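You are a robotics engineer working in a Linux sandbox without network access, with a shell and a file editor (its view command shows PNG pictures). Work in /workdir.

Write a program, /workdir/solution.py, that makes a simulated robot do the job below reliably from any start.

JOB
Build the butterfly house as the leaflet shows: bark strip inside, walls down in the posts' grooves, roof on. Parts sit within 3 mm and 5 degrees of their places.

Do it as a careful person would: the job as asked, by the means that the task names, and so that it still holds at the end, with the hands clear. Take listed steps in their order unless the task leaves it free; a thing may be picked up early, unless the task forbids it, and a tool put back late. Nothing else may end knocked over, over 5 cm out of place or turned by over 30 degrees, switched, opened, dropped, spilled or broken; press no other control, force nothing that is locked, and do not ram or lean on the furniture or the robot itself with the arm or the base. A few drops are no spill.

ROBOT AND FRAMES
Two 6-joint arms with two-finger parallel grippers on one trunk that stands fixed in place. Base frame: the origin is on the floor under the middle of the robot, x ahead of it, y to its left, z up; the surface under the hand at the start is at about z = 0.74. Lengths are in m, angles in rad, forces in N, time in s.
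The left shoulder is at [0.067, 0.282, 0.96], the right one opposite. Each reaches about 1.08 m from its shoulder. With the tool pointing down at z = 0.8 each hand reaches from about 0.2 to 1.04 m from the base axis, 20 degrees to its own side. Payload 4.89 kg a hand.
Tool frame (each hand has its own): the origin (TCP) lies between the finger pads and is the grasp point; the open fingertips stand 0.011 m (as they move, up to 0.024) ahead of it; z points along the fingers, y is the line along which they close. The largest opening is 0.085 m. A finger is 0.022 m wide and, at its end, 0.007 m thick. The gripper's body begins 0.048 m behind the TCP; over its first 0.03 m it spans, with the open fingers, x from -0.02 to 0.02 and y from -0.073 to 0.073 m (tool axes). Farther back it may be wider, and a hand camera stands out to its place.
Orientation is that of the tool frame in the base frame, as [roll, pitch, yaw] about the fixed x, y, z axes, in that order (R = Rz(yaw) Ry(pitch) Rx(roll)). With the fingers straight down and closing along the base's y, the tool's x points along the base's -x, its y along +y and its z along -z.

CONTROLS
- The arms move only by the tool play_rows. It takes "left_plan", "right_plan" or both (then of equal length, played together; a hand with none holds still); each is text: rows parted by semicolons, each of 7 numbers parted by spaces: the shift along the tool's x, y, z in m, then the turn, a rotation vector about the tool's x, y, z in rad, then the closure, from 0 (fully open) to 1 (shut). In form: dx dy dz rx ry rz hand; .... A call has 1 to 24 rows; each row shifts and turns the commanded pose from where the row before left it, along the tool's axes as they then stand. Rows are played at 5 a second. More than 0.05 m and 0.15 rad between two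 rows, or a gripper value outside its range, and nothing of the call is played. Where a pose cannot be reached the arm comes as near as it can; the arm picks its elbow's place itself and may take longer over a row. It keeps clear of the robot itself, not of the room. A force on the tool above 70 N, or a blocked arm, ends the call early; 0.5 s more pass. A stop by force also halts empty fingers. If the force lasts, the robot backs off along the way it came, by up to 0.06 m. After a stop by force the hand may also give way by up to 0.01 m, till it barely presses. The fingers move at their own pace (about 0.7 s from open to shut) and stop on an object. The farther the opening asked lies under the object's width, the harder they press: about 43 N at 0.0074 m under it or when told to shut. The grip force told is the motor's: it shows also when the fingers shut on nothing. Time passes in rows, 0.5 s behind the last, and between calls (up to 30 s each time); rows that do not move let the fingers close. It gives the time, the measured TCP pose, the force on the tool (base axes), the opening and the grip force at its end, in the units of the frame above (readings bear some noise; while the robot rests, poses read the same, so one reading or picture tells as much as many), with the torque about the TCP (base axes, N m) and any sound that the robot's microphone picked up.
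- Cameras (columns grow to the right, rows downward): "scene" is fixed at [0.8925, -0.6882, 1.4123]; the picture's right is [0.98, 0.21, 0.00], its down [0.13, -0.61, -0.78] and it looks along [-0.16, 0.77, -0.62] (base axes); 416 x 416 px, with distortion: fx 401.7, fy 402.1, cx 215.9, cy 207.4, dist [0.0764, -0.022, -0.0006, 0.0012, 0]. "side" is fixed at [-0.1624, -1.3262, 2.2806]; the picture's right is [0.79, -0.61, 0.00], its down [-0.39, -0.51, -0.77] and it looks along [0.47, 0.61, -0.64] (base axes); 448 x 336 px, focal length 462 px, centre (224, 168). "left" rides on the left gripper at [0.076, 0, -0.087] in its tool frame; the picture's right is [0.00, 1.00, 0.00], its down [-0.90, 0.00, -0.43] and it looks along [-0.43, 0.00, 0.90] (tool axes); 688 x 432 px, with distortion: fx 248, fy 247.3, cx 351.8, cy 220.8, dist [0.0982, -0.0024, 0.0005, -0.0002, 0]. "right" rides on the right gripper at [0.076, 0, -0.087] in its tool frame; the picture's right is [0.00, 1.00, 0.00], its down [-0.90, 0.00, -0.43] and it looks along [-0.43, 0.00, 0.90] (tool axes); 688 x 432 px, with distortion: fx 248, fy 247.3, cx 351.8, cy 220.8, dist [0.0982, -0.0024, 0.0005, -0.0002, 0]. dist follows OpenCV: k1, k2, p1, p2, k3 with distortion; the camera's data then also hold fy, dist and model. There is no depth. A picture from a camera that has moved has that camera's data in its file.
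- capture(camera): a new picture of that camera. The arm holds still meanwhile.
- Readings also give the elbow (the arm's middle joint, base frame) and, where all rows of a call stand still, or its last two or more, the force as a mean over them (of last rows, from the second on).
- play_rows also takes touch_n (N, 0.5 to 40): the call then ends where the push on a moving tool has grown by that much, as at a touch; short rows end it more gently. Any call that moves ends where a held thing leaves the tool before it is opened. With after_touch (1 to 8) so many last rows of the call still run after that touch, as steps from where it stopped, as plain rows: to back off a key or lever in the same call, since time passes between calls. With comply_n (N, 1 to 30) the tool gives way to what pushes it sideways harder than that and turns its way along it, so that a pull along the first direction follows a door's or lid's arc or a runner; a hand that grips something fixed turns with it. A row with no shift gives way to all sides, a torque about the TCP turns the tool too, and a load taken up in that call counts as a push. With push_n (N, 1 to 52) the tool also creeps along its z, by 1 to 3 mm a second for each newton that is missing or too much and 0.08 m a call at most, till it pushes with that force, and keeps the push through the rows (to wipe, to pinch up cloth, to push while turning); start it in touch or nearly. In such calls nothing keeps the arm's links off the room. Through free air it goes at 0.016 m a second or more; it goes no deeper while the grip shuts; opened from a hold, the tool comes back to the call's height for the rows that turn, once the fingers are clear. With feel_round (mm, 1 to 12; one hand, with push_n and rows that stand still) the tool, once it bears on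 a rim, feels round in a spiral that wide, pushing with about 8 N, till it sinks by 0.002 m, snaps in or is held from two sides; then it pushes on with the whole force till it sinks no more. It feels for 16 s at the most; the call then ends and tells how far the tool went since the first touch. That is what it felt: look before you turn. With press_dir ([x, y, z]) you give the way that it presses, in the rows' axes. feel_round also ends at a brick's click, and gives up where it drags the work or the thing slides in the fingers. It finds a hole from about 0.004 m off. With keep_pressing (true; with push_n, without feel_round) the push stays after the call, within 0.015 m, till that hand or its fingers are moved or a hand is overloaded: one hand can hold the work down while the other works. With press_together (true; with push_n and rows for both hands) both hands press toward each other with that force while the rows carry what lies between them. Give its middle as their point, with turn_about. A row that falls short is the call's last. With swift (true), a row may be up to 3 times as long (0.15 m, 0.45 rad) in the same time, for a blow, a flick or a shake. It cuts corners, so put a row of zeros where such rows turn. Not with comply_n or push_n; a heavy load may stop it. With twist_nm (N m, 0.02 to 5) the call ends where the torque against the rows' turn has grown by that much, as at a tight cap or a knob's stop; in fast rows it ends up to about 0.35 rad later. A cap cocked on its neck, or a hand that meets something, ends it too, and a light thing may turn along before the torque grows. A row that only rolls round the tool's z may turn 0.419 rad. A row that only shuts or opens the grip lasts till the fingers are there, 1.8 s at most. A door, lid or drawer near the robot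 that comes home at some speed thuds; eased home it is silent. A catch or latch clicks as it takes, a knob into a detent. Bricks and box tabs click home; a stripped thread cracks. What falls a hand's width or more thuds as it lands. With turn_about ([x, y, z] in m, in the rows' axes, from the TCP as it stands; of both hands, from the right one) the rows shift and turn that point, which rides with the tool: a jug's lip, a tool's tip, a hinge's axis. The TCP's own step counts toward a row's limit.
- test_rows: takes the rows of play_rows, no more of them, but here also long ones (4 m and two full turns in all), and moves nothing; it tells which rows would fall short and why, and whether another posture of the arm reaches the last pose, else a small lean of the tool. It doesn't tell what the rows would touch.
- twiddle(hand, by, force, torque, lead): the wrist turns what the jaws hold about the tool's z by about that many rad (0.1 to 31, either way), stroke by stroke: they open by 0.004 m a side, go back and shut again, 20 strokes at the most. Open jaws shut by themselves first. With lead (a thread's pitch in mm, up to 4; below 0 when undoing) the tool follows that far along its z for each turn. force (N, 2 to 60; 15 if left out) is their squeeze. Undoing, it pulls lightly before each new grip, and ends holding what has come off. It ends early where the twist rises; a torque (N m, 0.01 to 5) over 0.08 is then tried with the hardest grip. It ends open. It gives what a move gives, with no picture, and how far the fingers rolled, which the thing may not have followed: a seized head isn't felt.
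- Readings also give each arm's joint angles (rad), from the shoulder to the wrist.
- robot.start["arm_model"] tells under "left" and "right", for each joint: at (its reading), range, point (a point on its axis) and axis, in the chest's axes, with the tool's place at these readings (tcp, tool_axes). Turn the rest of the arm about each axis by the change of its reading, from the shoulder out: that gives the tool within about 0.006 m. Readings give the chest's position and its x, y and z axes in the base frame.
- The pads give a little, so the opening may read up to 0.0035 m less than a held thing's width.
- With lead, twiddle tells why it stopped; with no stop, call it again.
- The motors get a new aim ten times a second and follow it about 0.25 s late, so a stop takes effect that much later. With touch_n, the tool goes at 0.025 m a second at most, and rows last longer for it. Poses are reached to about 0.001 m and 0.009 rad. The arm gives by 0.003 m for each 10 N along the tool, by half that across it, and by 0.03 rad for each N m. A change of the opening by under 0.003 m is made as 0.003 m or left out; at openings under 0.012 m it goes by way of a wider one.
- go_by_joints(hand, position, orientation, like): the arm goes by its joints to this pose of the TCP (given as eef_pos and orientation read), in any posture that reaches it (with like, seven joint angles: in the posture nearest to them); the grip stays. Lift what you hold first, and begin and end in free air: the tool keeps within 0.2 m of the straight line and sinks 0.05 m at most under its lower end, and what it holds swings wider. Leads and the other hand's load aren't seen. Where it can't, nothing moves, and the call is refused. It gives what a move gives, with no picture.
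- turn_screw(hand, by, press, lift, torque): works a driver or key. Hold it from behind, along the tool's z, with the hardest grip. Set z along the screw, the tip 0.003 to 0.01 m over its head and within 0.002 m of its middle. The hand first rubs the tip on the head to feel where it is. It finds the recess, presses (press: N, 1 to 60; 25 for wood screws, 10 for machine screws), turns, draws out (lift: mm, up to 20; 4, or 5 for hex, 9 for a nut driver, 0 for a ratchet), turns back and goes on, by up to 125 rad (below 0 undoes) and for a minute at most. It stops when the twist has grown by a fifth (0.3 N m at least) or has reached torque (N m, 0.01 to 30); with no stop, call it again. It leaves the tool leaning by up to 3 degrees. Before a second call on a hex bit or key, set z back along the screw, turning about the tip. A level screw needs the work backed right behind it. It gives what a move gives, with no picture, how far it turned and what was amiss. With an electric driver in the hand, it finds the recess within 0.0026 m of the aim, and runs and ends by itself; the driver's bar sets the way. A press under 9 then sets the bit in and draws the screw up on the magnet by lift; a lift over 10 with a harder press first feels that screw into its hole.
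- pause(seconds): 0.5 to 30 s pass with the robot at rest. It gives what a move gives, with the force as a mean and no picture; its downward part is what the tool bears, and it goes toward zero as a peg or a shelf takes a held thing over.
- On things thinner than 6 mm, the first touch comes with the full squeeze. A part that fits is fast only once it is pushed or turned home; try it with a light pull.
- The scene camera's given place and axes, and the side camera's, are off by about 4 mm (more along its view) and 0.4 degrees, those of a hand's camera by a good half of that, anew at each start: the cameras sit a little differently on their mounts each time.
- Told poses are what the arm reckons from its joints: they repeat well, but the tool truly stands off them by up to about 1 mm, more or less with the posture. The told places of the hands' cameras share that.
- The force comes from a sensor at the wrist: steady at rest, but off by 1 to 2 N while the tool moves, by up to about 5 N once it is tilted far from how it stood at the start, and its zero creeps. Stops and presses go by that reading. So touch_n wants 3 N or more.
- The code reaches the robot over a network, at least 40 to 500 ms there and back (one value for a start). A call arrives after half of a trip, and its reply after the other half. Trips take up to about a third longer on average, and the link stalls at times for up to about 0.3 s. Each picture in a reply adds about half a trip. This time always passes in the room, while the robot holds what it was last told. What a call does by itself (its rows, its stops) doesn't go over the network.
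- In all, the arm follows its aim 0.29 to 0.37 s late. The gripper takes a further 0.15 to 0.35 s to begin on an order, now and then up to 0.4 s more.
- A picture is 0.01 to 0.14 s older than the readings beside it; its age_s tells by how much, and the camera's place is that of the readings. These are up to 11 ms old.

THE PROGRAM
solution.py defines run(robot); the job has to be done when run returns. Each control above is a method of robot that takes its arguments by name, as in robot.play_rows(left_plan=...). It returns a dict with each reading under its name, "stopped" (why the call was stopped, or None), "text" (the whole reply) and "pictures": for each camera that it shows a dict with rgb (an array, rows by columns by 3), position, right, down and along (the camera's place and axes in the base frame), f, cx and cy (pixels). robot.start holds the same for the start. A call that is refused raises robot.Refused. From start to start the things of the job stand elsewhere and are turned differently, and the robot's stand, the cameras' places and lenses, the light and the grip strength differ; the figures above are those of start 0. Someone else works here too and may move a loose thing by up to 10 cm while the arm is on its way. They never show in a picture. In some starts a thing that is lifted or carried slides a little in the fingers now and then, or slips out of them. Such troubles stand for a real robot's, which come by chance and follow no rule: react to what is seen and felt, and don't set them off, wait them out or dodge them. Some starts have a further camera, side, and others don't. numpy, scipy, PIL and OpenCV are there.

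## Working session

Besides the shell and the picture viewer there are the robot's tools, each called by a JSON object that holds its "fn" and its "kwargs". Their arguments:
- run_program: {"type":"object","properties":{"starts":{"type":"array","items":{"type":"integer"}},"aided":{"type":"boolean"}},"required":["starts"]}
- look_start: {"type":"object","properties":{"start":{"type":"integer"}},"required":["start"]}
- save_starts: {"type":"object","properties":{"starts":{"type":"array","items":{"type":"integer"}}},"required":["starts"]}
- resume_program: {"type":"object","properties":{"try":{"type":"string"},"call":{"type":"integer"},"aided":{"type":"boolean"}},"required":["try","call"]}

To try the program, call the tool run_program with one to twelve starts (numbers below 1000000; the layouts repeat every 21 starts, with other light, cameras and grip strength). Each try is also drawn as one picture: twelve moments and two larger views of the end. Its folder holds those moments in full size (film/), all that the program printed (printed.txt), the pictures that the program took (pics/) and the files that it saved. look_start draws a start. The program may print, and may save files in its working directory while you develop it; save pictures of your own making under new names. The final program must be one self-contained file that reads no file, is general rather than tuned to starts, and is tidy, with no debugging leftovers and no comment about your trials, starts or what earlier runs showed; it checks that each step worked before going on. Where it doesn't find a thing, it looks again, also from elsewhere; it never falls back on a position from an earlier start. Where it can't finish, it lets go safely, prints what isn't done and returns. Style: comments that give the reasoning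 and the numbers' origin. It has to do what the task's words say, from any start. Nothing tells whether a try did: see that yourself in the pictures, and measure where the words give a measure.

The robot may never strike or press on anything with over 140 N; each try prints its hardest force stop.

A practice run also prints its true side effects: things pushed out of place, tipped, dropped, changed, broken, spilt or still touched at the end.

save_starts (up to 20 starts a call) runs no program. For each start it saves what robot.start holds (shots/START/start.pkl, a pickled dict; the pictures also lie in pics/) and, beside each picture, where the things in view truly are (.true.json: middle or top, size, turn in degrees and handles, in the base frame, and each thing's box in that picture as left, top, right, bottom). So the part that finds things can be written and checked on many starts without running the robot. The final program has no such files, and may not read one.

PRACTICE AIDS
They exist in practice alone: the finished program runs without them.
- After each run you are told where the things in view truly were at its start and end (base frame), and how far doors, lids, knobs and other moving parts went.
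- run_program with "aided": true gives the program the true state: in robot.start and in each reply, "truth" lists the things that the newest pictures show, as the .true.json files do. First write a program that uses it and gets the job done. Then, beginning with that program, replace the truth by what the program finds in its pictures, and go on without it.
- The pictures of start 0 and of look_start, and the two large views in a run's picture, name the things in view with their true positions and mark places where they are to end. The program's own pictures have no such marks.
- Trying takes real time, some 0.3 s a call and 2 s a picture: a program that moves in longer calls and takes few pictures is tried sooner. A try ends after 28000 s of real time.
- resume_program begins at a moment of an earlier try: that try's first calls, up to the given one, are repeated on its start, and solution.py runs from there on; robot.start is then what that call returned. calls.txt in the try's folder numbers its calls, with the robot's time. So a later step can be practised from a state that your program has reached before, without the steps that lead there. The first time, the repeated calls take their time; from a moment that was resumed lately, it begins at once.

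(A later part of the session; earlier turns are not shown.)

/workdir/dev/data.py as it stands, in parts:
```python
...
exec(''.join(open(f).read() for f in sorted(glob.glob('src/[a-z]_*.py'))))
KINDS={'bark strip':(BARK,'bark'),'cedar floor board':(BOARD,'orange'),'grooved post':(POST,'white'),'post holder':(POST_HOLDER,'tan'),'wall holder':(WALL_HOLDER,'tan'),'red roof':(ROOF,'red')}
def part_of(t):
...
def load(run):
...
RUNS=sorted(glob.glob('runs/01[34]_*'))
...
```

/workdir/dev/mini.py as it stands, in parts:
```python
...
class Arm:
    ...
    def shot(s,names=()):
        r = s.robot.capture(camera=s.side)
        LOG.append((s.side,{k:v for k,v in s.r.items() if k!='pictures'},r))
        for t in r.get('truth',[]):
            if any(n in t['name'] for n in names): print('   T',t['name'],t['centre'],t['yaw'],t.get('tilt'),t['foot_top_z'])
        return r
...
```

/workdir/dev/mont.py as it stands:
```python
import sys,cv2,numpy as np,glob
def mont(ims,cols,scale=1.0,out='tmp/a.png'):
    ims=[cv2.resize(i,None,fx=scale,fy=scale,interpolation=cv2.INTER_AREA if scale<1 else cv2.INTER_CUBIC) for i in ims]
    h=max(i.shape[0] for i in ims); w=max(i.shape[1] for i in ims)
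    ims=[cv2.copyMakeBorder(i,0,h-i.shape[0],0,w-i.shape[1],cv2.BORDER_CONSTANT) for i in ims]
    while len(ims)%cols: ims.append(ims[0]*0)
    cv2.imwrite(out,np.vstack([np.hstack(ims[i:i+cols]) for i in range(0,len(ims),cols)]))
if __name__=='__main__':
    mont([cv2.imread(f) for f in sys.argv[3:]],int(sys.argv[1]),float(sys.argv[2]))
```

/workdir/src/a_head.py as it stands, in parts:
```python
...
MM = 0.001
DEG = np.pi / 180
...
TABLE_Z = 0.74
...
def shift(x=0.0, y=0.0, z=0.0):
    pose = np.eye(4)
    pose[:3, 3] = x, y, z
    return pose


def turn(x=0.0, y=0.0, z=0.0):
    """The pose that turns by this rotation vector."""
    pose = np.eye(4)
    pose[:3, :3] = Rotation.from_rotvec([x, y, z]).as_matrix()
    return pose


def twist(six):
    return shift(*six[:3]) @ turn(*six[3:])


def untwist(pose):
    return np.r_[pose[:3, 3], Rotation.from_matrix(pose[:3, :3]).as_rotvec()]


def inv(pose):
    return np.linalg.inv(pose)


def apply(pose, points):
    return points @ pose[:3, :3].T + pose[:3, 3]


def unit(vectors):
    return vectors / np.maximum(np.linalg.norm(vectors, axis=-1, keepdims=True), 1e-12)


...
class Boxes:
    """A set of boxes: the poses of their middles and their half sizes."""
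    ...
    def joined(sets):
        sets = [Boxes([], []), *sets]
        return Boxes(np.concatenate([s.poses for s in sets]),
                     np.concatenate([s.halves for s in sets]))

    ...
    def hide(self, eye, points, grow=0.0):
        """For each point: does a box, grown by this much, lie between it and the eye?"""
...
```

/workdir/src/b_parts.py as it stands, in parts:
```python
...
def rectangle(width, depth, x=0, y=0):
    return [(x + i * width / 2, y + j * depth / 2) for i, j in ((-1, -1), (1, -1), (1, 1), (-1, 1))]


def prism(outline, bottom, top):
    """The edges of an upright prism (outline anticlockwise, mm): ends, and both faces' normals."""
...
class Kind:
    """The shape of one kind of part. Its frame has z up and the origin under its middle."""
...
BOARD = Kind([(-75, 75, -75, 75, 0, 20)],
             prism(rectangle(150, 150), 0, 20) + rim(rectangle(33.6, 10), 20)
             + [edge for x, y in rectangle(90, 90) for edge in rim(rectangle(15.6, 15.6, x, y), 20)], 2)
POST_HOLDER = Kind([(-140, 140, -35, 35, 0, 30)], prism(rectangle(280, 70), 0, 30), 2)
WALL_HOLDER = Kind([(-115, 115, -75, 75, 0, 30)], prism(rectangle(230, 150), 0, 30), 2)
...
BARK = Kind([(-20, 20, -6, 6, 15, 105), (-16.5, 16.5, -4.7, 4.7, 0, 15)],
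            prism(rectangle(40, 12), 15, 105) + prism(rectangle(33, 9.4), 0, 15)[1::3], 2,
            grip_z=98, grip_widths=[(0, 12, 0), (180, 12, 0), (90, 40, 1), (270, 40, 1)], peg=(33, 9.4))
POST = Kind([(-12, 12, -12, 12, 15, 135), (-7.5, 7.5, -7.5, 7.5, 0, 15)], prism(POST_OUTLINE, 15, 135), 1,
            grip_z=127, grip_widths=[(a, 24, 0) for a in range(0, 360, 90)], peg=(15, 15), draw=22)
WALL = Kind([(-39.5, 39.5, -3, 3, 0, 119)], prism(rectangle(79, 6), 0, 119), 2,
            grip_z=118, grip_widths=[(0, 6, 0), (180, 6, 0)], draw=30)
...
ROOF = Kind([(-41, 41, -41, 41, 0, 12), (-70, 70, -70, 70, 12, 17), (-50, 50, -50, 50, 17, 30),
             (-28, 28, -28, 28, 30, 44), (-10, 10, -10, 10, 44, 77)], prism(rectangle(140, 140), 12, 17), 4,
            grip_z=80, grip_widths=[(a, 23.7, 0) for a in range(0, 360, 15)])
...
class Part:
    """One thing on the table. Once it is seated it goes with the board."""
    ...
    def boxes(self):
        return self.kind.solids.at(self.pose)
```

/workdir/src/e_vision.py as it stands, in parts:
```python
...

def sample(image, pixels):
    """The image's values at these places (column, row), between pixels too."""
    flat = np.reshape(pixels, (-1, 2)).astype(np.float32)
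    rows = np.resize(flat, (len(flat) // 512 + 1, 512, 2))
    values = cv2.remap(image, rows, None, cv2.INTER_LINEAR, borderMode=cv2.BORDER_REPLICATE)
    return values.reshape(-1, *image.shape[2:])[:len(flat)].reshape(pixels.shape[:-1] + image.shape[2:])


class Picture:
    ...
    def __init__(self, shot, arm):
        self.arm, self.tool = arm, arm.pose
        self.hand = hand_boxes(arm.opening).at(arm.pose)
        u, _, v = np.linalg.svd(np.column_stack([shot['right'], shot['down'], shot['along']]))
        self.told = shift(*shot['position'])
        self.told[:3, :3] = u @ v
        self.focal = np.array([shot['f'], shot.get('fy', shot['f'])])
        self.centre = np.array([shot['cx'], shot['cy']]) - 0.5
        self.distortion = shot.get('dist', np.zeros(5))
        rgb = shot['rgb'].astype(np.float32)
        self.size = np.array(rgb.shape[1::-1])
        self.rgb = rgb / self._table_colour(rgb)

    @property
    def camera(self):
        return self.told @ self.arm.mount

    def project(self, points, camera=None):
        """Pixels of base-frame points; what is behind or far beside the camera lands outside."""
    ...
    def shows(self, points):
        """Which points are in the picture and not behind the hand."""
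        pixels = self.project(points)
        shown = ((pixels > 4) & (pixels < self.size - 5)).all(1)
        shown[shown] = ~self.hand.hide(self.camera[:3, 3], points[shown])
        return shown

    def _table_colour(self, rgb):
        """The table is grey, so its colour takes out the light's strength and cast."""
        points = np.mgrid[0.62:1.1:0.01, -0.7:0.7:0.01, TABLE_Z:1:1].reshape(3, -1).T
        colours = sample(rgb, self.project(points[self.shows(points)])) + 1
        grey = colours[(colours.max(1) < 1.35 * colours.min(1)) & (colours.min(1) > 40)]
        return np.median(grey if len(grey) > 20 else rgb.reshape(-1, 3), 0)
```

View /workdir/tmp/a.png

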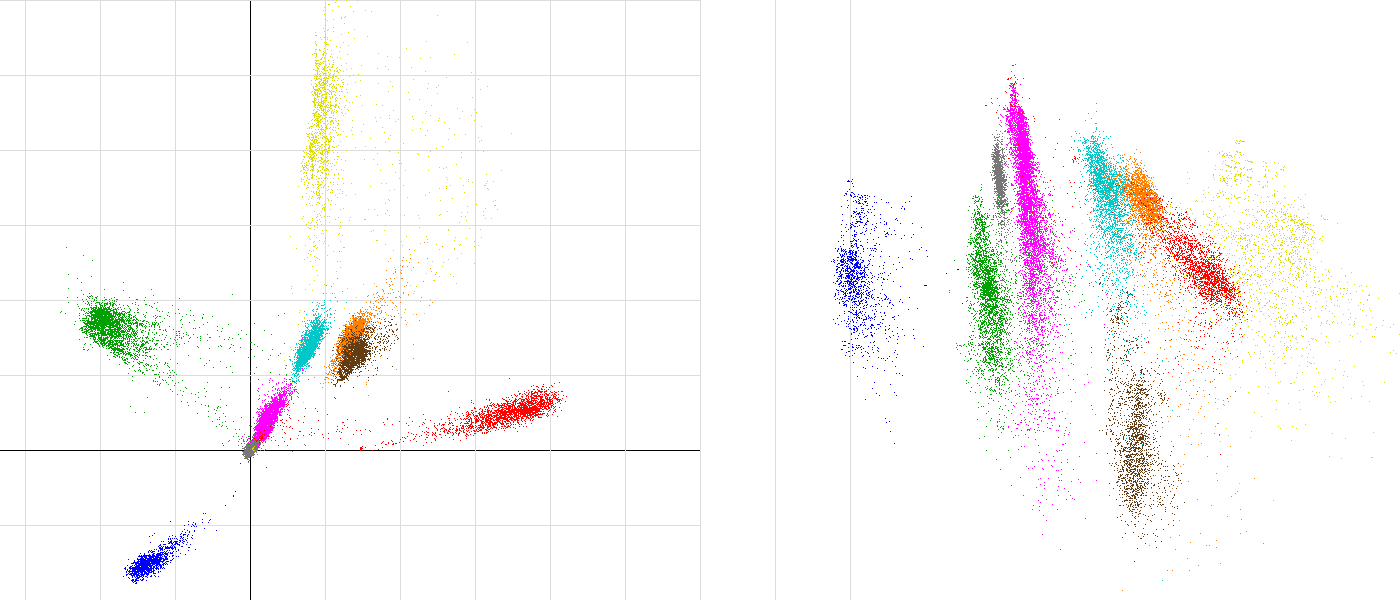

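```bash
cd /workdir; python - <<'E'
s=open('src/e_vision.py').read()
s=s.replace('''def sample(image''','''# Colours as log(R/G), log(G/B) and log brightness with the table's grey taken as 1:
# the middle of each, then its spread over light and shade.
COLOURS = {
    'grey': ((0.0, 0.0, 0.0), (0.03, 0.03, 0.6)),
    'black': ((0.02, 0.02, -1.4), (0.08, 0.08, 0.3)),
    'white': ((0.055, 0.09, 0.0), (0.035, 0.045, 0.6)),
    'tan': ((0.19, 0.34, 0.0), (0.045, 0.07, 0.4)),
    'orange': ((0.34, 0.38, -0.05), (0.055, 0.07, 0.3)),
    'brown': ((0.35, 0.32, -1.15), (0.08, 0.09, 0.35)),
    'red': ((0.85, 0.12, -0.3), (0.2, 0.07, 0.4)),
    'yellow': ((0.25, 1.0, -0.25), (0.1, 0.25, 0.4)),
    'green': ((-0.44, 0.4, -0.45), (0.12, 0.1, 0.4)),
    'blue': ((-0.33, -0.37, -0.35), (0.1, 0.1, 0.4)),
}


def sample(image''',1)
s=s.replace('''        self.rgb = rgb / self._table_colour(rgb)
''','''        self.rgb = cv2.GaussianBlur(rgb / self._table_colour(rgb), (0, 0), 0.6)
        red, green, blue = np.moveaxis(np.log(self.rgb + 0.08), -1, 0)
        tone = np.stack([red - green, green - blue, (red + green + blue) / 3], -1)
        likeness = {name: np.exp(-0.5 * (((tone - middle) / spread) ** 2).sum(-1))
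                    for name, (middle, spread) in COLOURS.items()}
        total = sum(likeness.values()) + 1e-4  # the small rest stands for any other colour
        self.share = {name: (value / total).astype(np.float32) for name, value in likeness.items()}
''')
s+='''
def search(pictures, colour, footprint, heights, near=None, count=1):
    """Where an upright block of this colour and footprint stands: [(score, x, y, yaw)], best first.

    A point inside the block has its colour in every picture. So the colour, averaged over the
    pictures and these heights, is mapped on the table and matched with the footprint.
    """
    cell = 3 * MM
    x0, x1, y0, y1 = (0.5, 1.15, -0.75, 0.75) if near is None else np.repeat(near[:2], 2) + [-0.28, 0.28] * 2
    grid = np.moveaxis(np.mgrid[x0:x1:cell, y0:y1:cell], 0, -1)
    found, views = np.zeros((2, grid.size // 2), np.float32)
    for picture, height in itertools.product(pictures, heights):
        points = np.c_[grid.reshape(-1, 2), np.full(len(found), TABLE_Z + height)]
        pixels = picture.project(points)
        weight = sample(picture.clear, pixels) / len(heights)
        found += weight * sample(picture.share[colour], pixels)
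        views += weight
    found = (found / np.maximum(views, min(2, len(pictures)))).reshape(grid.shape[:2])
    half, border = np.array(footprint) / 2, 12 * MM
    reach = int((np.linalg.norm(half) + 2 * border) / cell)
    offsets = np.moveaxis(np.mgrid[-reach:reach + 1, -reach:reach + 1], 0, -1) * cell
    yaws = np.arange(0, 90 if half[0] == half[1] else 180, 4) * DEG
    scores = []
    for yaw in yaws:
        beyond = (np.abs(offsets @ turn(z=yaw)[:2, :2]) - half).max(-1)
        inside, ring = np.clip(0.5 - beyond / cell, 0, 1), (beyond > cell) & (beyond < cell + border)
        scores.append(cv2.filter2D(found, -1, inside / inside.sum() - ring / ring.sum(),
                                   borderType=cv2.BORDER_CONSTANT))
    best, which = np.max(scores, 0), np.argmax(scores, 0)
    places = []
    for _ in range(count):
        i = np.unravel_index(best.argmax(), best.shape)
        places.append((best[i], *grid[i], yaws[which[i]]))
        best[np.linalg.norm(grid - grid[i], axis=-1) < max(half.max(), 0.03)] = -1
    return places


class Trace:
    """A part's visible edges in one picture, and the picture's own edges near each of them.

    For each sample point: offsets (px, along the edge's normal) and strengths (0 to 1) of up to
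    four edges in the picture, and slope, the px by which it moves per m of the point's motion.
    """

    def __init__(self, picture, part, blockers, window):
        kind, eye, axes = part.kind, picture.camera[:3, 3], part.pose[:3, :3]
        points = apply(part.pose, kind.points)
        a, b = kind.face_a @ axes.T, kind.face_b @ axes.T
        facing_a, facing_b = ((face * unit(eye - points)).sum(1) for face in (a, b))
        outline = facing_a * facing_b < 0
        # A face seen nearly edge-on blurs its two edges into one; only the outer one is kept.
        keep = (outline | (np.minimum(facing_a, facing_b) > 0.12)) & picture.shows(points)
        keep[keep] = ~(blockers.hide(eye, points[keep], 1 * MM)
                       | part.boxes().hide(eye, (points + 0.3 * MM * (a + b))[keep]))
        outward = np.where((facing_a > facing_b)[:, None], b, a)[keep]
        self.picture, self.part, self.points, self.outline = picture, part, points[keep], outline[keep]
        self.pixels = picture.project(self.points)
        motion = np.stack([picture.project(self.points + 0.1 * MM * axis) - self.pixels
                           for axis in np.eye(3)], -1) / (0.1 * MM)
        along = unit(np.einsum('nij,nj->ni', motion, kind.tangents[keep] @ axes.T))
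        self.normal = along[:, ::-1] * [1, -1]
        self.normal[np.einsum('ni,nij,nj->n', self.normal, motion, outward) < 0] *= -1
        self.slope = np.einsum('ni,nij->nj', self.normal, motion)

        steps = np.arange(-window - 2, window + 2.1, 0.5)
        line = self.pixels[:, None] + steps[:, None] * self.normal[:, None]
        rgb = sum(sample(picture.rgb, line + k * along[:, None]) for k in (-1.2, 0, 1.2)) / 3
        own = sample(picture.share[part.colour], line)
        change = np.linalg.norm(rgb[:, 2:] - rgb[:, :-2], axis=-1)
        before, here, after = change[:, 2:-4], change[:, 3:-3], change[:, 4:-2]
        inner, outer = own[:, :-8], own[:, 8:]  # the part's colour 2 px to either side
        coloured = np.where(self.outline[:, None], inner * (1 - 0.5 * outer), np.maximum(inner, outer))
        strength = (here >= before) * (here > after) * here ** 2 / (here ** 2 + 0.06 ** 2) * (0.15 + 0.85 * coloured)
        offset = steps[4:-4] + 0.25 * (after - before) / np.maximum(2 * here - before - after, 1e-6)
        strongest = np.argsort(-strength, 1)[:, :4]
        self.strengths = np.take_along_axis(strength, strongest, 1)
        self.offsets = np.take_along_axis(np.clip(offset, -99, 99), strongest, 1)

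    def rows(self, frame):
        """px per unit of a twist of the part about this frame."""
        slope = self.slope @ frame[:3, :3]
        return np.c_[slope, np.cross(apply(inv(frame), self.points), slope)]


def matches(offsets, strengths, predicted, width):
    """For each sample the offset of the edge that suits the prediction best, and how well."""
    value = strengths * np.exp(-0.5 * ((offsets - predicted[:, None]) / width) ** 2)
    best = np.arange(len(value)), value.argmax(1)
    return offsets[best], value[best]


def solve(rows, traces, start, widths):
    """Robust least squares for unknowns of unit prior spread that stand at start now.

    Samples of one edge share their errors, so each counts as good to 1 px only.
    """
    offsets, strengths = (np.concatenate([getattr(t, name) for t in traces]) for name in ('offsets', 'strengths'))
    step = np.zeros(len(start))
    for width in widths:
        offset, weight = matches(offsets, strengths, rows @ step, width)
        step = np.linalg.solve((rows.T * weight) @ rows + np.eye(len(step)), rows.T @ (weight * offset) - start)
    return step


def fit(pictures, parts, things, spread, frame=None):
    """Move these parts, as one body, till their edges lie on the pictures' edges.

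    spread is how far off they may be (three shifts, three turns) in the axes of frame, by
    default the base's at the first part. Gives the share of their edges that was found.
    """
    frame = shift(*parts[0].pose[:3, 3]) if frame is None else frame
    spread, first = np.array(spread), [part.pose for part in parts]
    blockers = [Boxes.joined([t.boxes() for t in things if t is not part]) for part in parts]
    random = np.random.default_rng(0)
    state, support = np.zeros(6), 0.0
    for window in (16, 6, 3):
        traces = [Trace(picture, part, others, window)
                  for picture in pictures for part, others in zip(parts, blockers)]
        if sum(len(t.points) for t in traces) < 12:
            return 0.0
        rows = np.concatenate([t.rows(frame) for t in traces]) * spread
        offsets, strengths = (np.concatenate([getattr(t, name) for t in traces]) for name in ('offsets', 'strengths'))
        if window == 16:
            # Parallel edges lie close together, so whole poses are tried first, ever nearer to the best.
            some = random.permutation(len(rows))[:250]
            tries = np.zeros((30, 6))
            for scatter, width in ((1.2, 2.0), (0.5, 1.4), (0.2, 1.0)):
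                tries = np.r_[tries, np.repeat(tries, 40, 0) + scatter * random.normal(size=(1200, 6))]
                miss = (tries @ rows[some].T)[..., None] - offsets[some]
                score = (strengths[some] * np.exp(-0.5 * (miss / width) ** 2)).max(2).mean(1)
                tries = tries[np.argsort(0.002 * (tries ** 2).sum(1) - score)[:30]]
            state = tries[0]
        else:
            step = solve(rows, traces, state, (1.5, 1.2, 1.0, 0.8) if window == 6 else (0.8, 0.7, 0.7))
            support = matches(offsets, strengths, rows @ step, 1.0)[1].mean()
            state = state + step
        for part, pose in zip(parts, first):
            part.pose = frame @ twist(state * spread) @ inv(frame) @ pose
    return support


def calibrate(pictures, parts, things):
    """Find how the cameras sit on their mounts, along with these parts' places on the table.

    The pictures must be taken with the hands turned in different ways.
    """
    arms = list(dict.fromkeys(picture.arm for picture in pictures))
    spreads = np.array([[2 * MM] * 3 + [0.3 * DEG] * 3] * len(arms)            # mounts, as stated
                       + [[0.4 * MM] * 3 + [0.03 * DEG] * 3] * len(pictures)   # the arm's own error
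                       + [[5 * MM, 5 * MM, 0, 0, 0, 5 * DEG]] * len(parts))
    state = np.zeros_like(spreads)
    told, first = [picture.told for picture in pictures], [part.pose for part in parts]
    for window, widths in ((9, (4, 3, 2, 1.5)), (4, (1.5, 1.2, 1.0)), (3, (0.8, 0.7))):
        traces, rows = [], []
        for (i, picture), (j, part) in itertools.product(enumerate(pictures), enumerate(parts)):
            trace = Trace(picture, part, Boxes.joined([t.boxes() for t in things if t is not part]), window)
            row = np.zeros((len(trace.points), *spreads.shape))
            row[:, arms.index(picture.arm)] = row[:, len(arms) + i] = -trace.rows(picture.camera)
            row[:, len(arms) + len(pictures) + j] = trace.rows(part.pose)
            traces.append(trace)
            rows.append((row * spreads).reshape(-1, spreads.size))
        state += solve(np.concatenate(rows), traces, state.ravel(), widths).reshape(-1, 6)
        twists = iter(map(twist, state * spreads))
        for arm in arms:
            arm.mount = next(twists)
        for picture, pose in zip(pictures, told):
            picture.told = pose @ next(twists)
        for part, pose in zip(parts, first):
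            part.pose = pose @ next(twists)

'''
s=s.replace('''        rgb = shot['rgb'].astype(np.float32)
        self.size = np.array(rgb.shape[1::-1])
''','''        rgb = shot['rgb'].astype(np.float32)
        self.size = np.array(rgb.shape[1::-1])
        self.clear = self._clear_of_hand()
''')
s=s.replace('''    def _table_colour(self''','''    def _clear_of_hand(self):
        """An image that is 1 where the camera sees past the hand and 0 there and at the border."""
        pixels = np.moveaxis(np.mgrid[1.5:self.size[1]:4, 1.5:self.size[0]:4][::-1], 0, -1)
        rays = cv2.undistortPoints((pixels.reshape(-1, 1, 2) - self.centre) / self.focal, np.eye(3), self.distortion)
        shown = self.shows(apply(self.camera, np.c_[rays[:, 0], np.ones(len(rays))]))
        return cv2.resize(shown.reshape(pixels.shape[:2]).astype(np.float32), tuple(self.size.tolist()))

    def _table_colour(self''')
s=s.replace("self.distortion = shot.get('dist', np.zeros(5))","self.distortion = np.array(shot.get('dist', np.zeros(5)), float)")
s=s.replace("np.repeat(near[:2], 2) + [-0.28, 0.28] * 2","np.repeat(near[:2], 2) + [-0.28, 0.28, -0.28, 0.28]")
open('src/e_vision.py','w').write(s)
E
sed -i "s/(BARK,'bark')/(BARK,'brown')/" dev/data.py
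cat > tmp/t.py <<'E'
exec(open('dev/data.py').read())
import time
SPEC=[(BOARD,'orange',(.15,.15),[.018],1),(ROOF,'red',(.14,.14),[.016],1),(POST_HOLDER,'tan',(.28,.07),[.028],1),(WALL_HOLDER,'tan',(.23,.15),[.028],1),(BARK,'brown',(.04,.012),[.025,.05,.075,.1],1),(POST,'white',(.024,.024),[.06,.09,.12,.145],4),(WALL,'blue',(.079,.006),[.06,.09,.12],1),(WALL,'green',(.079,.006),[.06,.09,.12],2),(WALL,'yellow',(.079,.006),[.06,.09,.12],1)]
for run in RUNS:
    t0=time.time(); A,pics,P=load(run); o=''
    for k,c,fp,hs,n in SPEC:
        r=search(pics[:10],c,fp,hs,count=n+1)
        T=[p for p in P if p.kind is k and p.colour==c]
        e=[]
        for sc,x,y,yaw in r[:n]:
            if not T: e.append((-1,0)); continue
            t=min(T,key=lambda p:np.hypot(*(p.pose[:2,3]-[x,y]))); m=90 if fp[0]==fp[1] else 180
            e.append((np.hypot(*(t.pose[:2,3]-[x,y]))*1000,abs((yaw/DEG-np.arctan2(t.pose[1,0],t.pose[0,0])/DEG+m/2)%m-m/2)))
        o+=' %s %.2f/%.2f %.0f %.0f|'%(c[:2],r[n-1][0],r[n][0],*np.max(e,0))
    print(run[-2:],o,'%.0fs'%(time.time()-t0))
E
python tmp/t.py
```

```text
11  or 0.85/0.26 4 2| re 0.86/0.26 2 1| ta 0.50/0.42 8 2| ta 0.61/0.29 3 2| br 0.55/0.28 3 6| wh 0.40/0.38 447 38| bl 0.52/0.32 6 2| gr 0.57/0.37 4 2| ye 0.59/0.34 4 2| 6s
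t5  or 0.85/0.24 1 2| re 0.87/0.32 0 1| ta 0.54/0.44 10 6| ta 0.54/0.33 4 1| br 0.52/0.30 2 14| wh 0.36/0.36 687 40| bl 0.44/0.28 1 1| gr 0.42/0.27 1 1| ye 0.54/0.24 2 1| 6s
13  or 0.84/0.24 2 1| re 0.87/0.27 2 0| ta 0.46/0.29 20 8| ta 0.39/0.30 20 2| br 0.52/0.32 9 19| wh 0.37/0.36 623 30| bl 0.39/0.27 1 6| gr 0.38/0.27 4 2| ye 0.49/0.22 1 2| 6s
16  or 0.86/0.24 1 2| re 0.86/0.27 1 1| ta 0.49/0.40 8 2| ta 0.55/0.30 4 1| br 0.50/0.28 2 2| wh 0.40/0.37 569 42| bl 0.58/0.43 4 3| gr 0.60/0.40 5 1| ye 0.62/0.40 3 1| 6s
18  or 0.80/0.23 4 0| re 0.81/0.26 2 2| ta 0.51/0.36 6 4| ta 0.41/0.29 9 0| br 0.54/0.25 3 5| wh 0.35/0.34 483 38| bl 0.38/0.26 5 4| gr 0.36/0.28 5 4| ye 0.40/0.22 4 4| 6s
19  or 0.82/0.24 2 2| re 0.84/0.27 1 2| ta 0.49/0.38 14 5| ta 0.53/0.30 1 1| br 0.55/0.27 1 2| wh 0.38/0.38 560 27| bl 0.58/0.43 2 1| gr 0.49/0.35 4 3| ye 0.49/0.27 2 1| 5s
27  or 0.85/0.26 1 1| re 0.81/0.26 2 1| ta 0.47/0.38 7 1| ta 0.52/0.29 7 1| br 0.50/0.28 1 3| wh 0.39/0.37 530 43| bl 0.37/0.30 5 1| gr 0.37/0.29 5 1| ye 0.55/0.25 1 1| 6s
35  or 0.87/0.24 1 1| re 0.85/0.26 3 3| ta 0.53/0.42 14 5| ta 0.52/0.32 3 0| br 0.60/0.31 4 0| wh 0.40/0.39 899 39| bl 0.38/0.28 5 8| gr 0.37/0.27 2 4| ye 0.51/0.23 2 0| 6s
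```

```bash
cd /workdir; python - <<'E'
s=open('src/e_vision.py').read()
a=s.index("    for picture, height in itertools.product(pictures, heights):"); b=s.index("    half, border =")
s=s[:a]+'''    for picture in pictures:
        own = picture.share[colour]
        low = sum(picture.share[name] for name in ('grey', 'tan', 'orange', 'red') if name != colour)
        say = np.dstack([own, own + 3 * low + 0.3 * (1 - own - low)]) * picture.clear[..., None]
        for height in heights:
            points = np.c_[grid.reshape(-1, 2), np.full(len(votes), TABLE_Z + height)]
            votes += sample(say, picture.project(points)) / len(heights)
    found = (votes[:, 0] / (votes[:, 1] + 0.07 * len(pictures))).reshape(grid.shape[:2])
'''+s[b:]
s=s.replace("    found, views = np.zeros((2, grid.size // 2), np.float32)\n","    votes = np.zeros((grid.size // 2, 2), np.float32)\n")
s=s.replace('''    A point inside the block has its colour in every picture. So the colour, averaged over the
    pictures and these heights, is mapped on the table and matched with the footprint.
''','''    A point inside the block has its colour in every picture. A picture that shows the table or
    a flat thing there speaks strongly against it; any other colour may just stand in front.
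    These votes are summed over the heights, mapped on the table and matched with the footprint.
''')
open('src/e_vision.py','w').write(s)
E
cat > tmp/t.py <<'E'
exec(open('dev/data.py').read())
import time
BIG=[(BOARD,'orange',(.15,.15),[.018],1,0),(ROOF,'red',(.14,.14),[.016],1,0),(POST_HOLDER,'tan',(.28,.07),[.028],1,0),(WALL_HOLDER,'tan',(.23,.15),[.028],1,0)]
SMALL=[(BARK,'brown',(.04,.012),[.025,.05,.075,.1],1,0),(POST,'white',(.024,.024),[.06,.09,.12,.145],4,.015),(WALL,'blue',(.079,.006),[.06,.09,.12],1,.008),(WALL,'green',(.079,.006),[.06,.09,.12],2,.008),(WALL,'yellow',(.079,.006),[.06,.09,.12],1,.008)]
def err(p,P):
    T=[t for t in P if t.kind is p.kind and t.colour==p.colour]
    if not T: return np.zeros(3)
    t=min(T,key=lambda t:np.linalg.norm(t.pose[:2,3]-p.pose[:2,3])); m=360/max(len(p.kind.turns),4 if p.kind in(POST,BOARD) else 1)
    return np.r_[(p.pose[:2,3]-t.pose[:2,3])*1000,(untwist(inv(t.pose)@p.pose)[5]/DEG+m/2)%m-m/2]
if __name__=='__main__':
  for run in RUNS:
    t0=time.time(); A,pics,P=load(run); S=pics[:10]; W=[]; print(run)
    for spec in (BIG,SMALL):
        o=''; new=[]
        for k,c,fp,hs,n,z in spec:
            r=search(S,c,fp,hs,count=n+1); ps=[Part(c,k,c,shift(x,y,TABLE_Z+z)@turn(z=yaw)) for _,x,y,yaw in r[:n]]; new+=ps
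            e=np.abs([err(p,P) for p in ps]).max(0); o+=' %s %.2f/%.2f %.0f %.0f|'%(c[:2],r[n-1][0],r[n][0],np.hypot(*e[:2]),e[2])
        print(o); W+=new
        sup=[fit(S,[p],W,[5*MM,5*MM,0,0,0,(15 if p.kind is POST else 5)*DEG]) for p in new]
        calibrate(S,W,W)
        sup2=[fit(S,[p],W,[2*MM,2*MM,0,0,0,2*DEG]) for p in new]
        E=np.array([err(p,P) for p in new])
        print('   sup',np.array(sup2),'err',np.hypot(E[:,0],E[:,1]).max().round(1),np.abs(E[:,2]).max().round(1),'mount',[(untwist(a.mount)/([MM]*3+[DEG]*3)).round(2) for a in A.values()])
    pickle.dump(([a.mount for a in A.values()],[(p.colour,p.pose) for p in W]),open(run+'/cal.pkl','wb'))
E
python tmp/t.py
```

```text
runs/013_start11
 or 0.82/0.23 4 2| re 0.81/0.25 4 1| ta 0.51/0.37 3 2| ta 0.58/0.29 3 2|
   sup [0.77 0.57 0.56 0.64] err 3.4 0.2 mount [array([ 1.65, -1.02,  1.22, -0.19, -0.37, -0.07]), array([ 0.18,  0.37, -1.09,  0.47, -0.11,  0.11])]
 br 0.58/0.34 0 2| wh 0.41/0.30 4 32| bl 0.58/0.32 1 2| gr 0.65/0.36 3 2| ye 0.65/0.34 1 2|
   sup [0.66 0.71 0.4  0.73 0.71 0.79 0.75 0.86 0.85] err 4.3 34.6 mount [array([ 0.27,  1.47, -1.34,  0.09, -0.18, -0.05]), array([-0.05, -0.42, -1.49,  0.35, -0.12,  0.13])]
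runs/013_start5
 or 0.80/0.22 1 2| re 0.77/0.26 0 1| ta 0.49/0.34 5 2| ta 0.55/0.31 3 1|
   sup [0.72 0.62 0.61 0.57] err 1.7 0.2 mount [array([ 0.83, -2.12,  3.31, -0.16, -0.34,  0.11]), array([-0.19,  0.53,  1.83,  0.45, -0.14,  0.37])]
 br 0.50/0.36 9 38| wh 0.33/0.29 329 40| bl 0.51/0.23 2 1| gr 0.52/0.32 3 1| ye 0.62/0.26 2 1|
   sup [0.66 0.68 0.72 0.31 0.44 0.74 0.83 0.76 0.74] err 330.6 44.7 mount [array([-1.06,  0.35,  0.35,  0.15, -0.03,  0.11]), array([-0.43,  0.2 ,  1.55,  0.38, -0.13,  0.35])]
runs/014_start13
 or 0.76/0.22 2 1| re 0.79/0.25 2 0| ta 0.47/0.26 4 0| ta 0.40/0.30 21 2|
   sup [0.65 0.53 0.61 0.57] err 1.7 0.2 mount [array([ 1.72,  1.35, -1.35, -0.35,  0.04,  0.32]), array([ 0.05,  2.36,  1.93,  0.17, -0.14, -0.05])]
 br 0.54/0.35 5 19| wh 0.38/0.34 8 30| bl 0.42/0.23 5 2| gr 0.42/0.33 2 2| ye 0.56/0.25 2 2|
   sup [0.65 0.39 0.49 0.51 0.62 0.7  0.79 0.67 0.69] err 6.3 21.5 mount [array([ 0.35, -0.34, -2.14, -0.54,  0.11,  0.29]), array([ 0.08,  2.22,  1.76,  0.14, -0.19, -0.03])]
runs/014_start16
 or 0.77/0.22 1 2| re 0.79/0.26 4 1| ta 0.50/0.35 4 2| ta 0.57/0.29 1 1|
   sup [0.64 0.6  0.53 0.6 ] err 1.6 0.3 mount [array([ 2.61, -1.55, -1.25, -0.07, -0.36, -0.16]), array([-0.57,  1.39,  2.74,  0.1 , -0.01,  0.16])]
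 br 0.53/0.36 1 2| wh 0.35/0.32 6 42| bl 0.64/0.37 2 3| gr 0.66/0.36 2 1| ye 0.67/0.38 1 1|
   sup [0.53 0.44 0.41 0.63 0.62 0.78 0.79 0.72 0.81] err 19.5 25.2 mount [array([ 1.21, -0.91, -2.59, -0.03, -0.16, -0.15]), array([-0.4 ,  0.68,  2.92,  0.01, -0.02,  0.14])]
runs/014_start18
 or 0.67/0.21 4 0| re 0.76/0.25 4 2| ta 0.53/0.34 2 0| ta 0.45/0.29 9 4|
   sup [0.68 0.54 0.56 0.58] err 2.0 0.4 mount [array([-2.15, -3.41, -0.17, -0.17, -0.16,  0.06]), array([-0.53,  1.02, -0.95,  0.29, -0.12, -0.37])]
 br 0.50/0.31 1 7| wh 0.30/0.28 518 28| bl 0.41/0.24 2 4| gr 0.39/0.33 5 4| ye 0.50/0.20 1 0|
   sup [0.52 0.51 0.51 0.53 0.33 0.68 0.68 0.69 0.69] err 511.3 33.9 mount [array([ 0.09, -0.82,  1.53,  0.16, -0.39,  0.01]), array([-1.  ,  0.22, -1.18,  0.16, -0.04, -0.38])]
runs/014_start19
 or 0.78/0.22 2 2| re 0.80/0.25 1 2| ta 0.49/0.32 5 1| ta 0.54/0.28 1 1|
   sup [0.67 0.55 0.62 0.66] err 1.6 0.4 mount [array([ 2.77, -0.02,  2.12,  0.22, -0.14, -0.11]), array([-0.91,  3.83,  4.36,  0.01, -0.26,  0.15])]
 br 0.54/0.30 1 2| wh 0.46/0.33 4 11| bl 0.73/0.37 1 1| gr 0.59/0.37 2 1| ye 0.60/0.27 1 1|
   sup [0.51 0.44 0.69 0.65 0.67 0.56 0.55 0.56 0.55] err 5.5 2.9 mount [array([ 1.03,  0.56,  0.32,  0.27,  0.14, -0.19]), array([-2.16,  0.8 ,  2.3 , -0.15, -0.  , -0.2 ])]
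runs/014_start27
 or 0.81/0.24 1 1| re 0.75/0.24 3 1| ta 0.51/0.32 1 1| ta 0.51/0.28 4 1|
   sup [0.75 0.54 0.58 0.6 ] err 1.7 0.3 mount [array([-1.15, -2.96,  4.91, -0.46,  0.04, -0.22]), array([ 0.45, -1.54,  1.52,  0.13,  0.09, -0.18])]
 br 0.52/0.35 1 1| wh 0.38/0.28 7 43| bl 0.43/0.24 4 1| gr 0.47/0.29 1 1| ye 0.65/0.28 1 1|
   sup [0.59 0.67 0.59 0.65 0.71 0.7  0.72 0.67 0.72] err 0.9 1.5 mount [array([-1.19,  0.53,  2.6 , -0.01,  0.15, -0.2 ]), array([ 0.57, -2.62,  1.16, -0.04,  0.06, -0.2 ])]
runs/014_start35
 or 0.82/0.22 1 1| re 0.77/0.25 5 3| ta 0.48/0.33 7 1| ta 0.54/0.32 3 0|
   sup [0.68 0.56 0.61 0.6 ] err 1.6 0.5 mount [array([ 1.35, -2.04, -1.03, -0.15, -0.08, -0.02]), array([ 0.25, -0.75, -4.42,  0.14, -0.07,  0.01])]
 br 0.56/0.37 2 0| wh 0.42/0.33 6 39| bl 0.46/0.22 1 0| gr 0.48/0.33 3 0| ye 0.61/0.25 2 0|
   sup [0.52 0.72 0.69 0.44 0.41 0.72 0.82 0.71 0.75] err 7.2 38.3 mount [array([ 0.63, -0.8 , -2.72, -0.01,  0.04, -0.03]), array([ 0.35, -1.14, -4.6 ,  0.08, -0.11,  0.06])]
```

```bash
cd /workdir; cat >> dev/data.py <<'E'
def overlay(pic,parts,things,zoom=4,pad=25,focus=None,size=None):
    trs=[Trace(pic,p,Boxes.joined([t.boxes() for t in things if t is not p]),4) for p in parts]
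    px=np.concatenate([t.pixels for t in trs[:focus]]) 
    if not len(px): px=np.array([[344,216.]])
    lo=np.maximum(px.min(0)-pad,0).astype(int); hi=np.minimum(px.max(0)+pad,pic.size).astype(int)
    if size: zoom=size/max(hi-lo)
    im=cv2.resize(pic.raw[lo[1]:hi[1],lo[0]:hi[0],::-1],None,fx=zoom,fy=zoom,interpolation=cv2.INTER_CUBIC)
    for t in trs:
        off,v=matches(t.offsets,t.strengths,np.zeros(len(t.points)),1.0)
        for p,w in zip(t.pixels,v):
            cv2.circle(im,tuple((((p-lo+0.5)*zoom-0.5)*16).astype(int).tolist()),20,(0,255,0) if w>0.4 else (255,0,255),-1,cv2.LINE_AA,4)
    return im
def err(p,P,turns=None):
    T=[t for t in P if t.kind is p.kind and t.colour==p.colour]
    if not T: return np.zeros(3)
    t=min(T,key=lambda t:np.linalg.norm(t.pose[:2,3]-p.pose[:2,3])); m=360/(turns or len(p.kind.turns))
    return np.r_[(p.pose[:2,3]-t.pose[:2,3])*1000,(untwist(inv(t.pose)@p.pose)[5]/DEG+m/2)%m-m/2]
E
cat > tmp/t2.py <<'E'
exec(open('dev/data.py').read())
ims=[]
for run in RUNS:
    A,pics,P=load(run); S=pics[:10]
    Q=[p for p in P if p.kind is not ROOF]; roof=[p for p in P if p.kind is ROOF][0]
    calibrate(S,Q,P); calibrate(S,Q,P)
    res={}
    for w in (138,140,142,144):
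        for z0,z1 in ((10,15),(12,17),(12,18),(14,19)):
            k=Kind([(-w/2,w/2,-w/2,w/2,z0,z1),(-50,50,-50,50,20,30),(-28,28,-28,28,30,44)],prism(rectangle(w,w),z0,z1),4)
            r=Part('r',k,'red',roof.pose); res[w,z0,z1]=fit(S,[r],Q,[1*MM,1*MM,0,0,0,1*DEG])
    print(run[-2:],[(untwist(a.mount)/([MM]*3+[DEG]*3)).round(2) for a in A.values()],[(k,round(float(res[k]),2)) for k in sorted(res,key=res.get)[::-1][:3]])
    if len(ims)<4:
        fit(S,[roof],P,[1*MM,1*MM,0,0,0,1*DEG]); ims+=[overlay(S[i],[roof],P,size=650) for i in (2,6)]
mont(ims,2)
E
python tmp/t2.py
```

```text
11 [array([ 0.1 ,  2.34, -3.01,  0.2 , -0.1 , -0.01]), array([-0.3 , -0.82, -1.84,  0.28, -0.12,  0.17])] [((144, 12, 18), 0.84), ((144, 14, 19), 0.82), ((144, 12, 17), 0.81)]
t5 [array([-1.03,  0.54, -0.54,  0.12, -0.01,  0.16]), array([-0.63,  0.08,  1.36,  0.35, -0.11,  0.38])] [((144, 12, 18), 0.83), ((144, 12, 17), 0.82), ((144, 14, 19), 0.81)]
13 [array([ 0.35,  0.8 , -2.99, -0.44,  0.14,  0.32]), array([ 0.08,  2.  ,  1.65,  0.1 , -0.21, -0.02])] [((144, 12, 18), 0.72), ((144, 14, 19), 0.72), ((144, 12, 17), 0.71)]
16 [array([-0.02,  1.04, -5.89,  0.14,  0.05, -0.03]), array([-0.97,  0.62,  2.57, -0.02,  0.01,  0.2 ])] [((144, 12, 18), 0.8), ((144, 12, 17), 0.78), ((144, 14, 19), 0.77)]
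18 [array([-0.83,  0.16, -2.18,  0.16, -0.13,  0.06]), array([-1.2 , -0.06, -1.4 ,  0.12, -0.08, -0.38])] [((144, 14, 19), 0.64), ((144, 12, 18), 0.64), ((144, 12, 17), 0.61)]
19 [array([ 1.42,  0.89, -0.85,  0.28,  0.09, -0.06]), array([-1.07, -1.02,  1.12, -0.33, -0.1 , -0.2 ])] [((144, 12, 18), 0.78), ((144, 14, 19), 0.77), ((144, 12, 17), 0.77)]
27 [array([-1.03,  0.5 ,  2.2 , -0.03,  0.14, -0.18]), array([ 0.24, -2.86,  0.82, -0.08,  0.1 , -0.18])] [((144, 12, 18), 0.82), ((144, 14, 19), 0.8), ((144, 12, 17), 0.79)]
35 [array([ 0.02, -0.25, -3.42,  0.03,  0.14,  0.02]), array([ 0.25, -1.22, -4.67,  0.07, -0.1 ,  0.06])] [((144, 12, 18), 0.81), ((144, 12, 17), 0.81), ((144, 14, 19), 0.79)]
```

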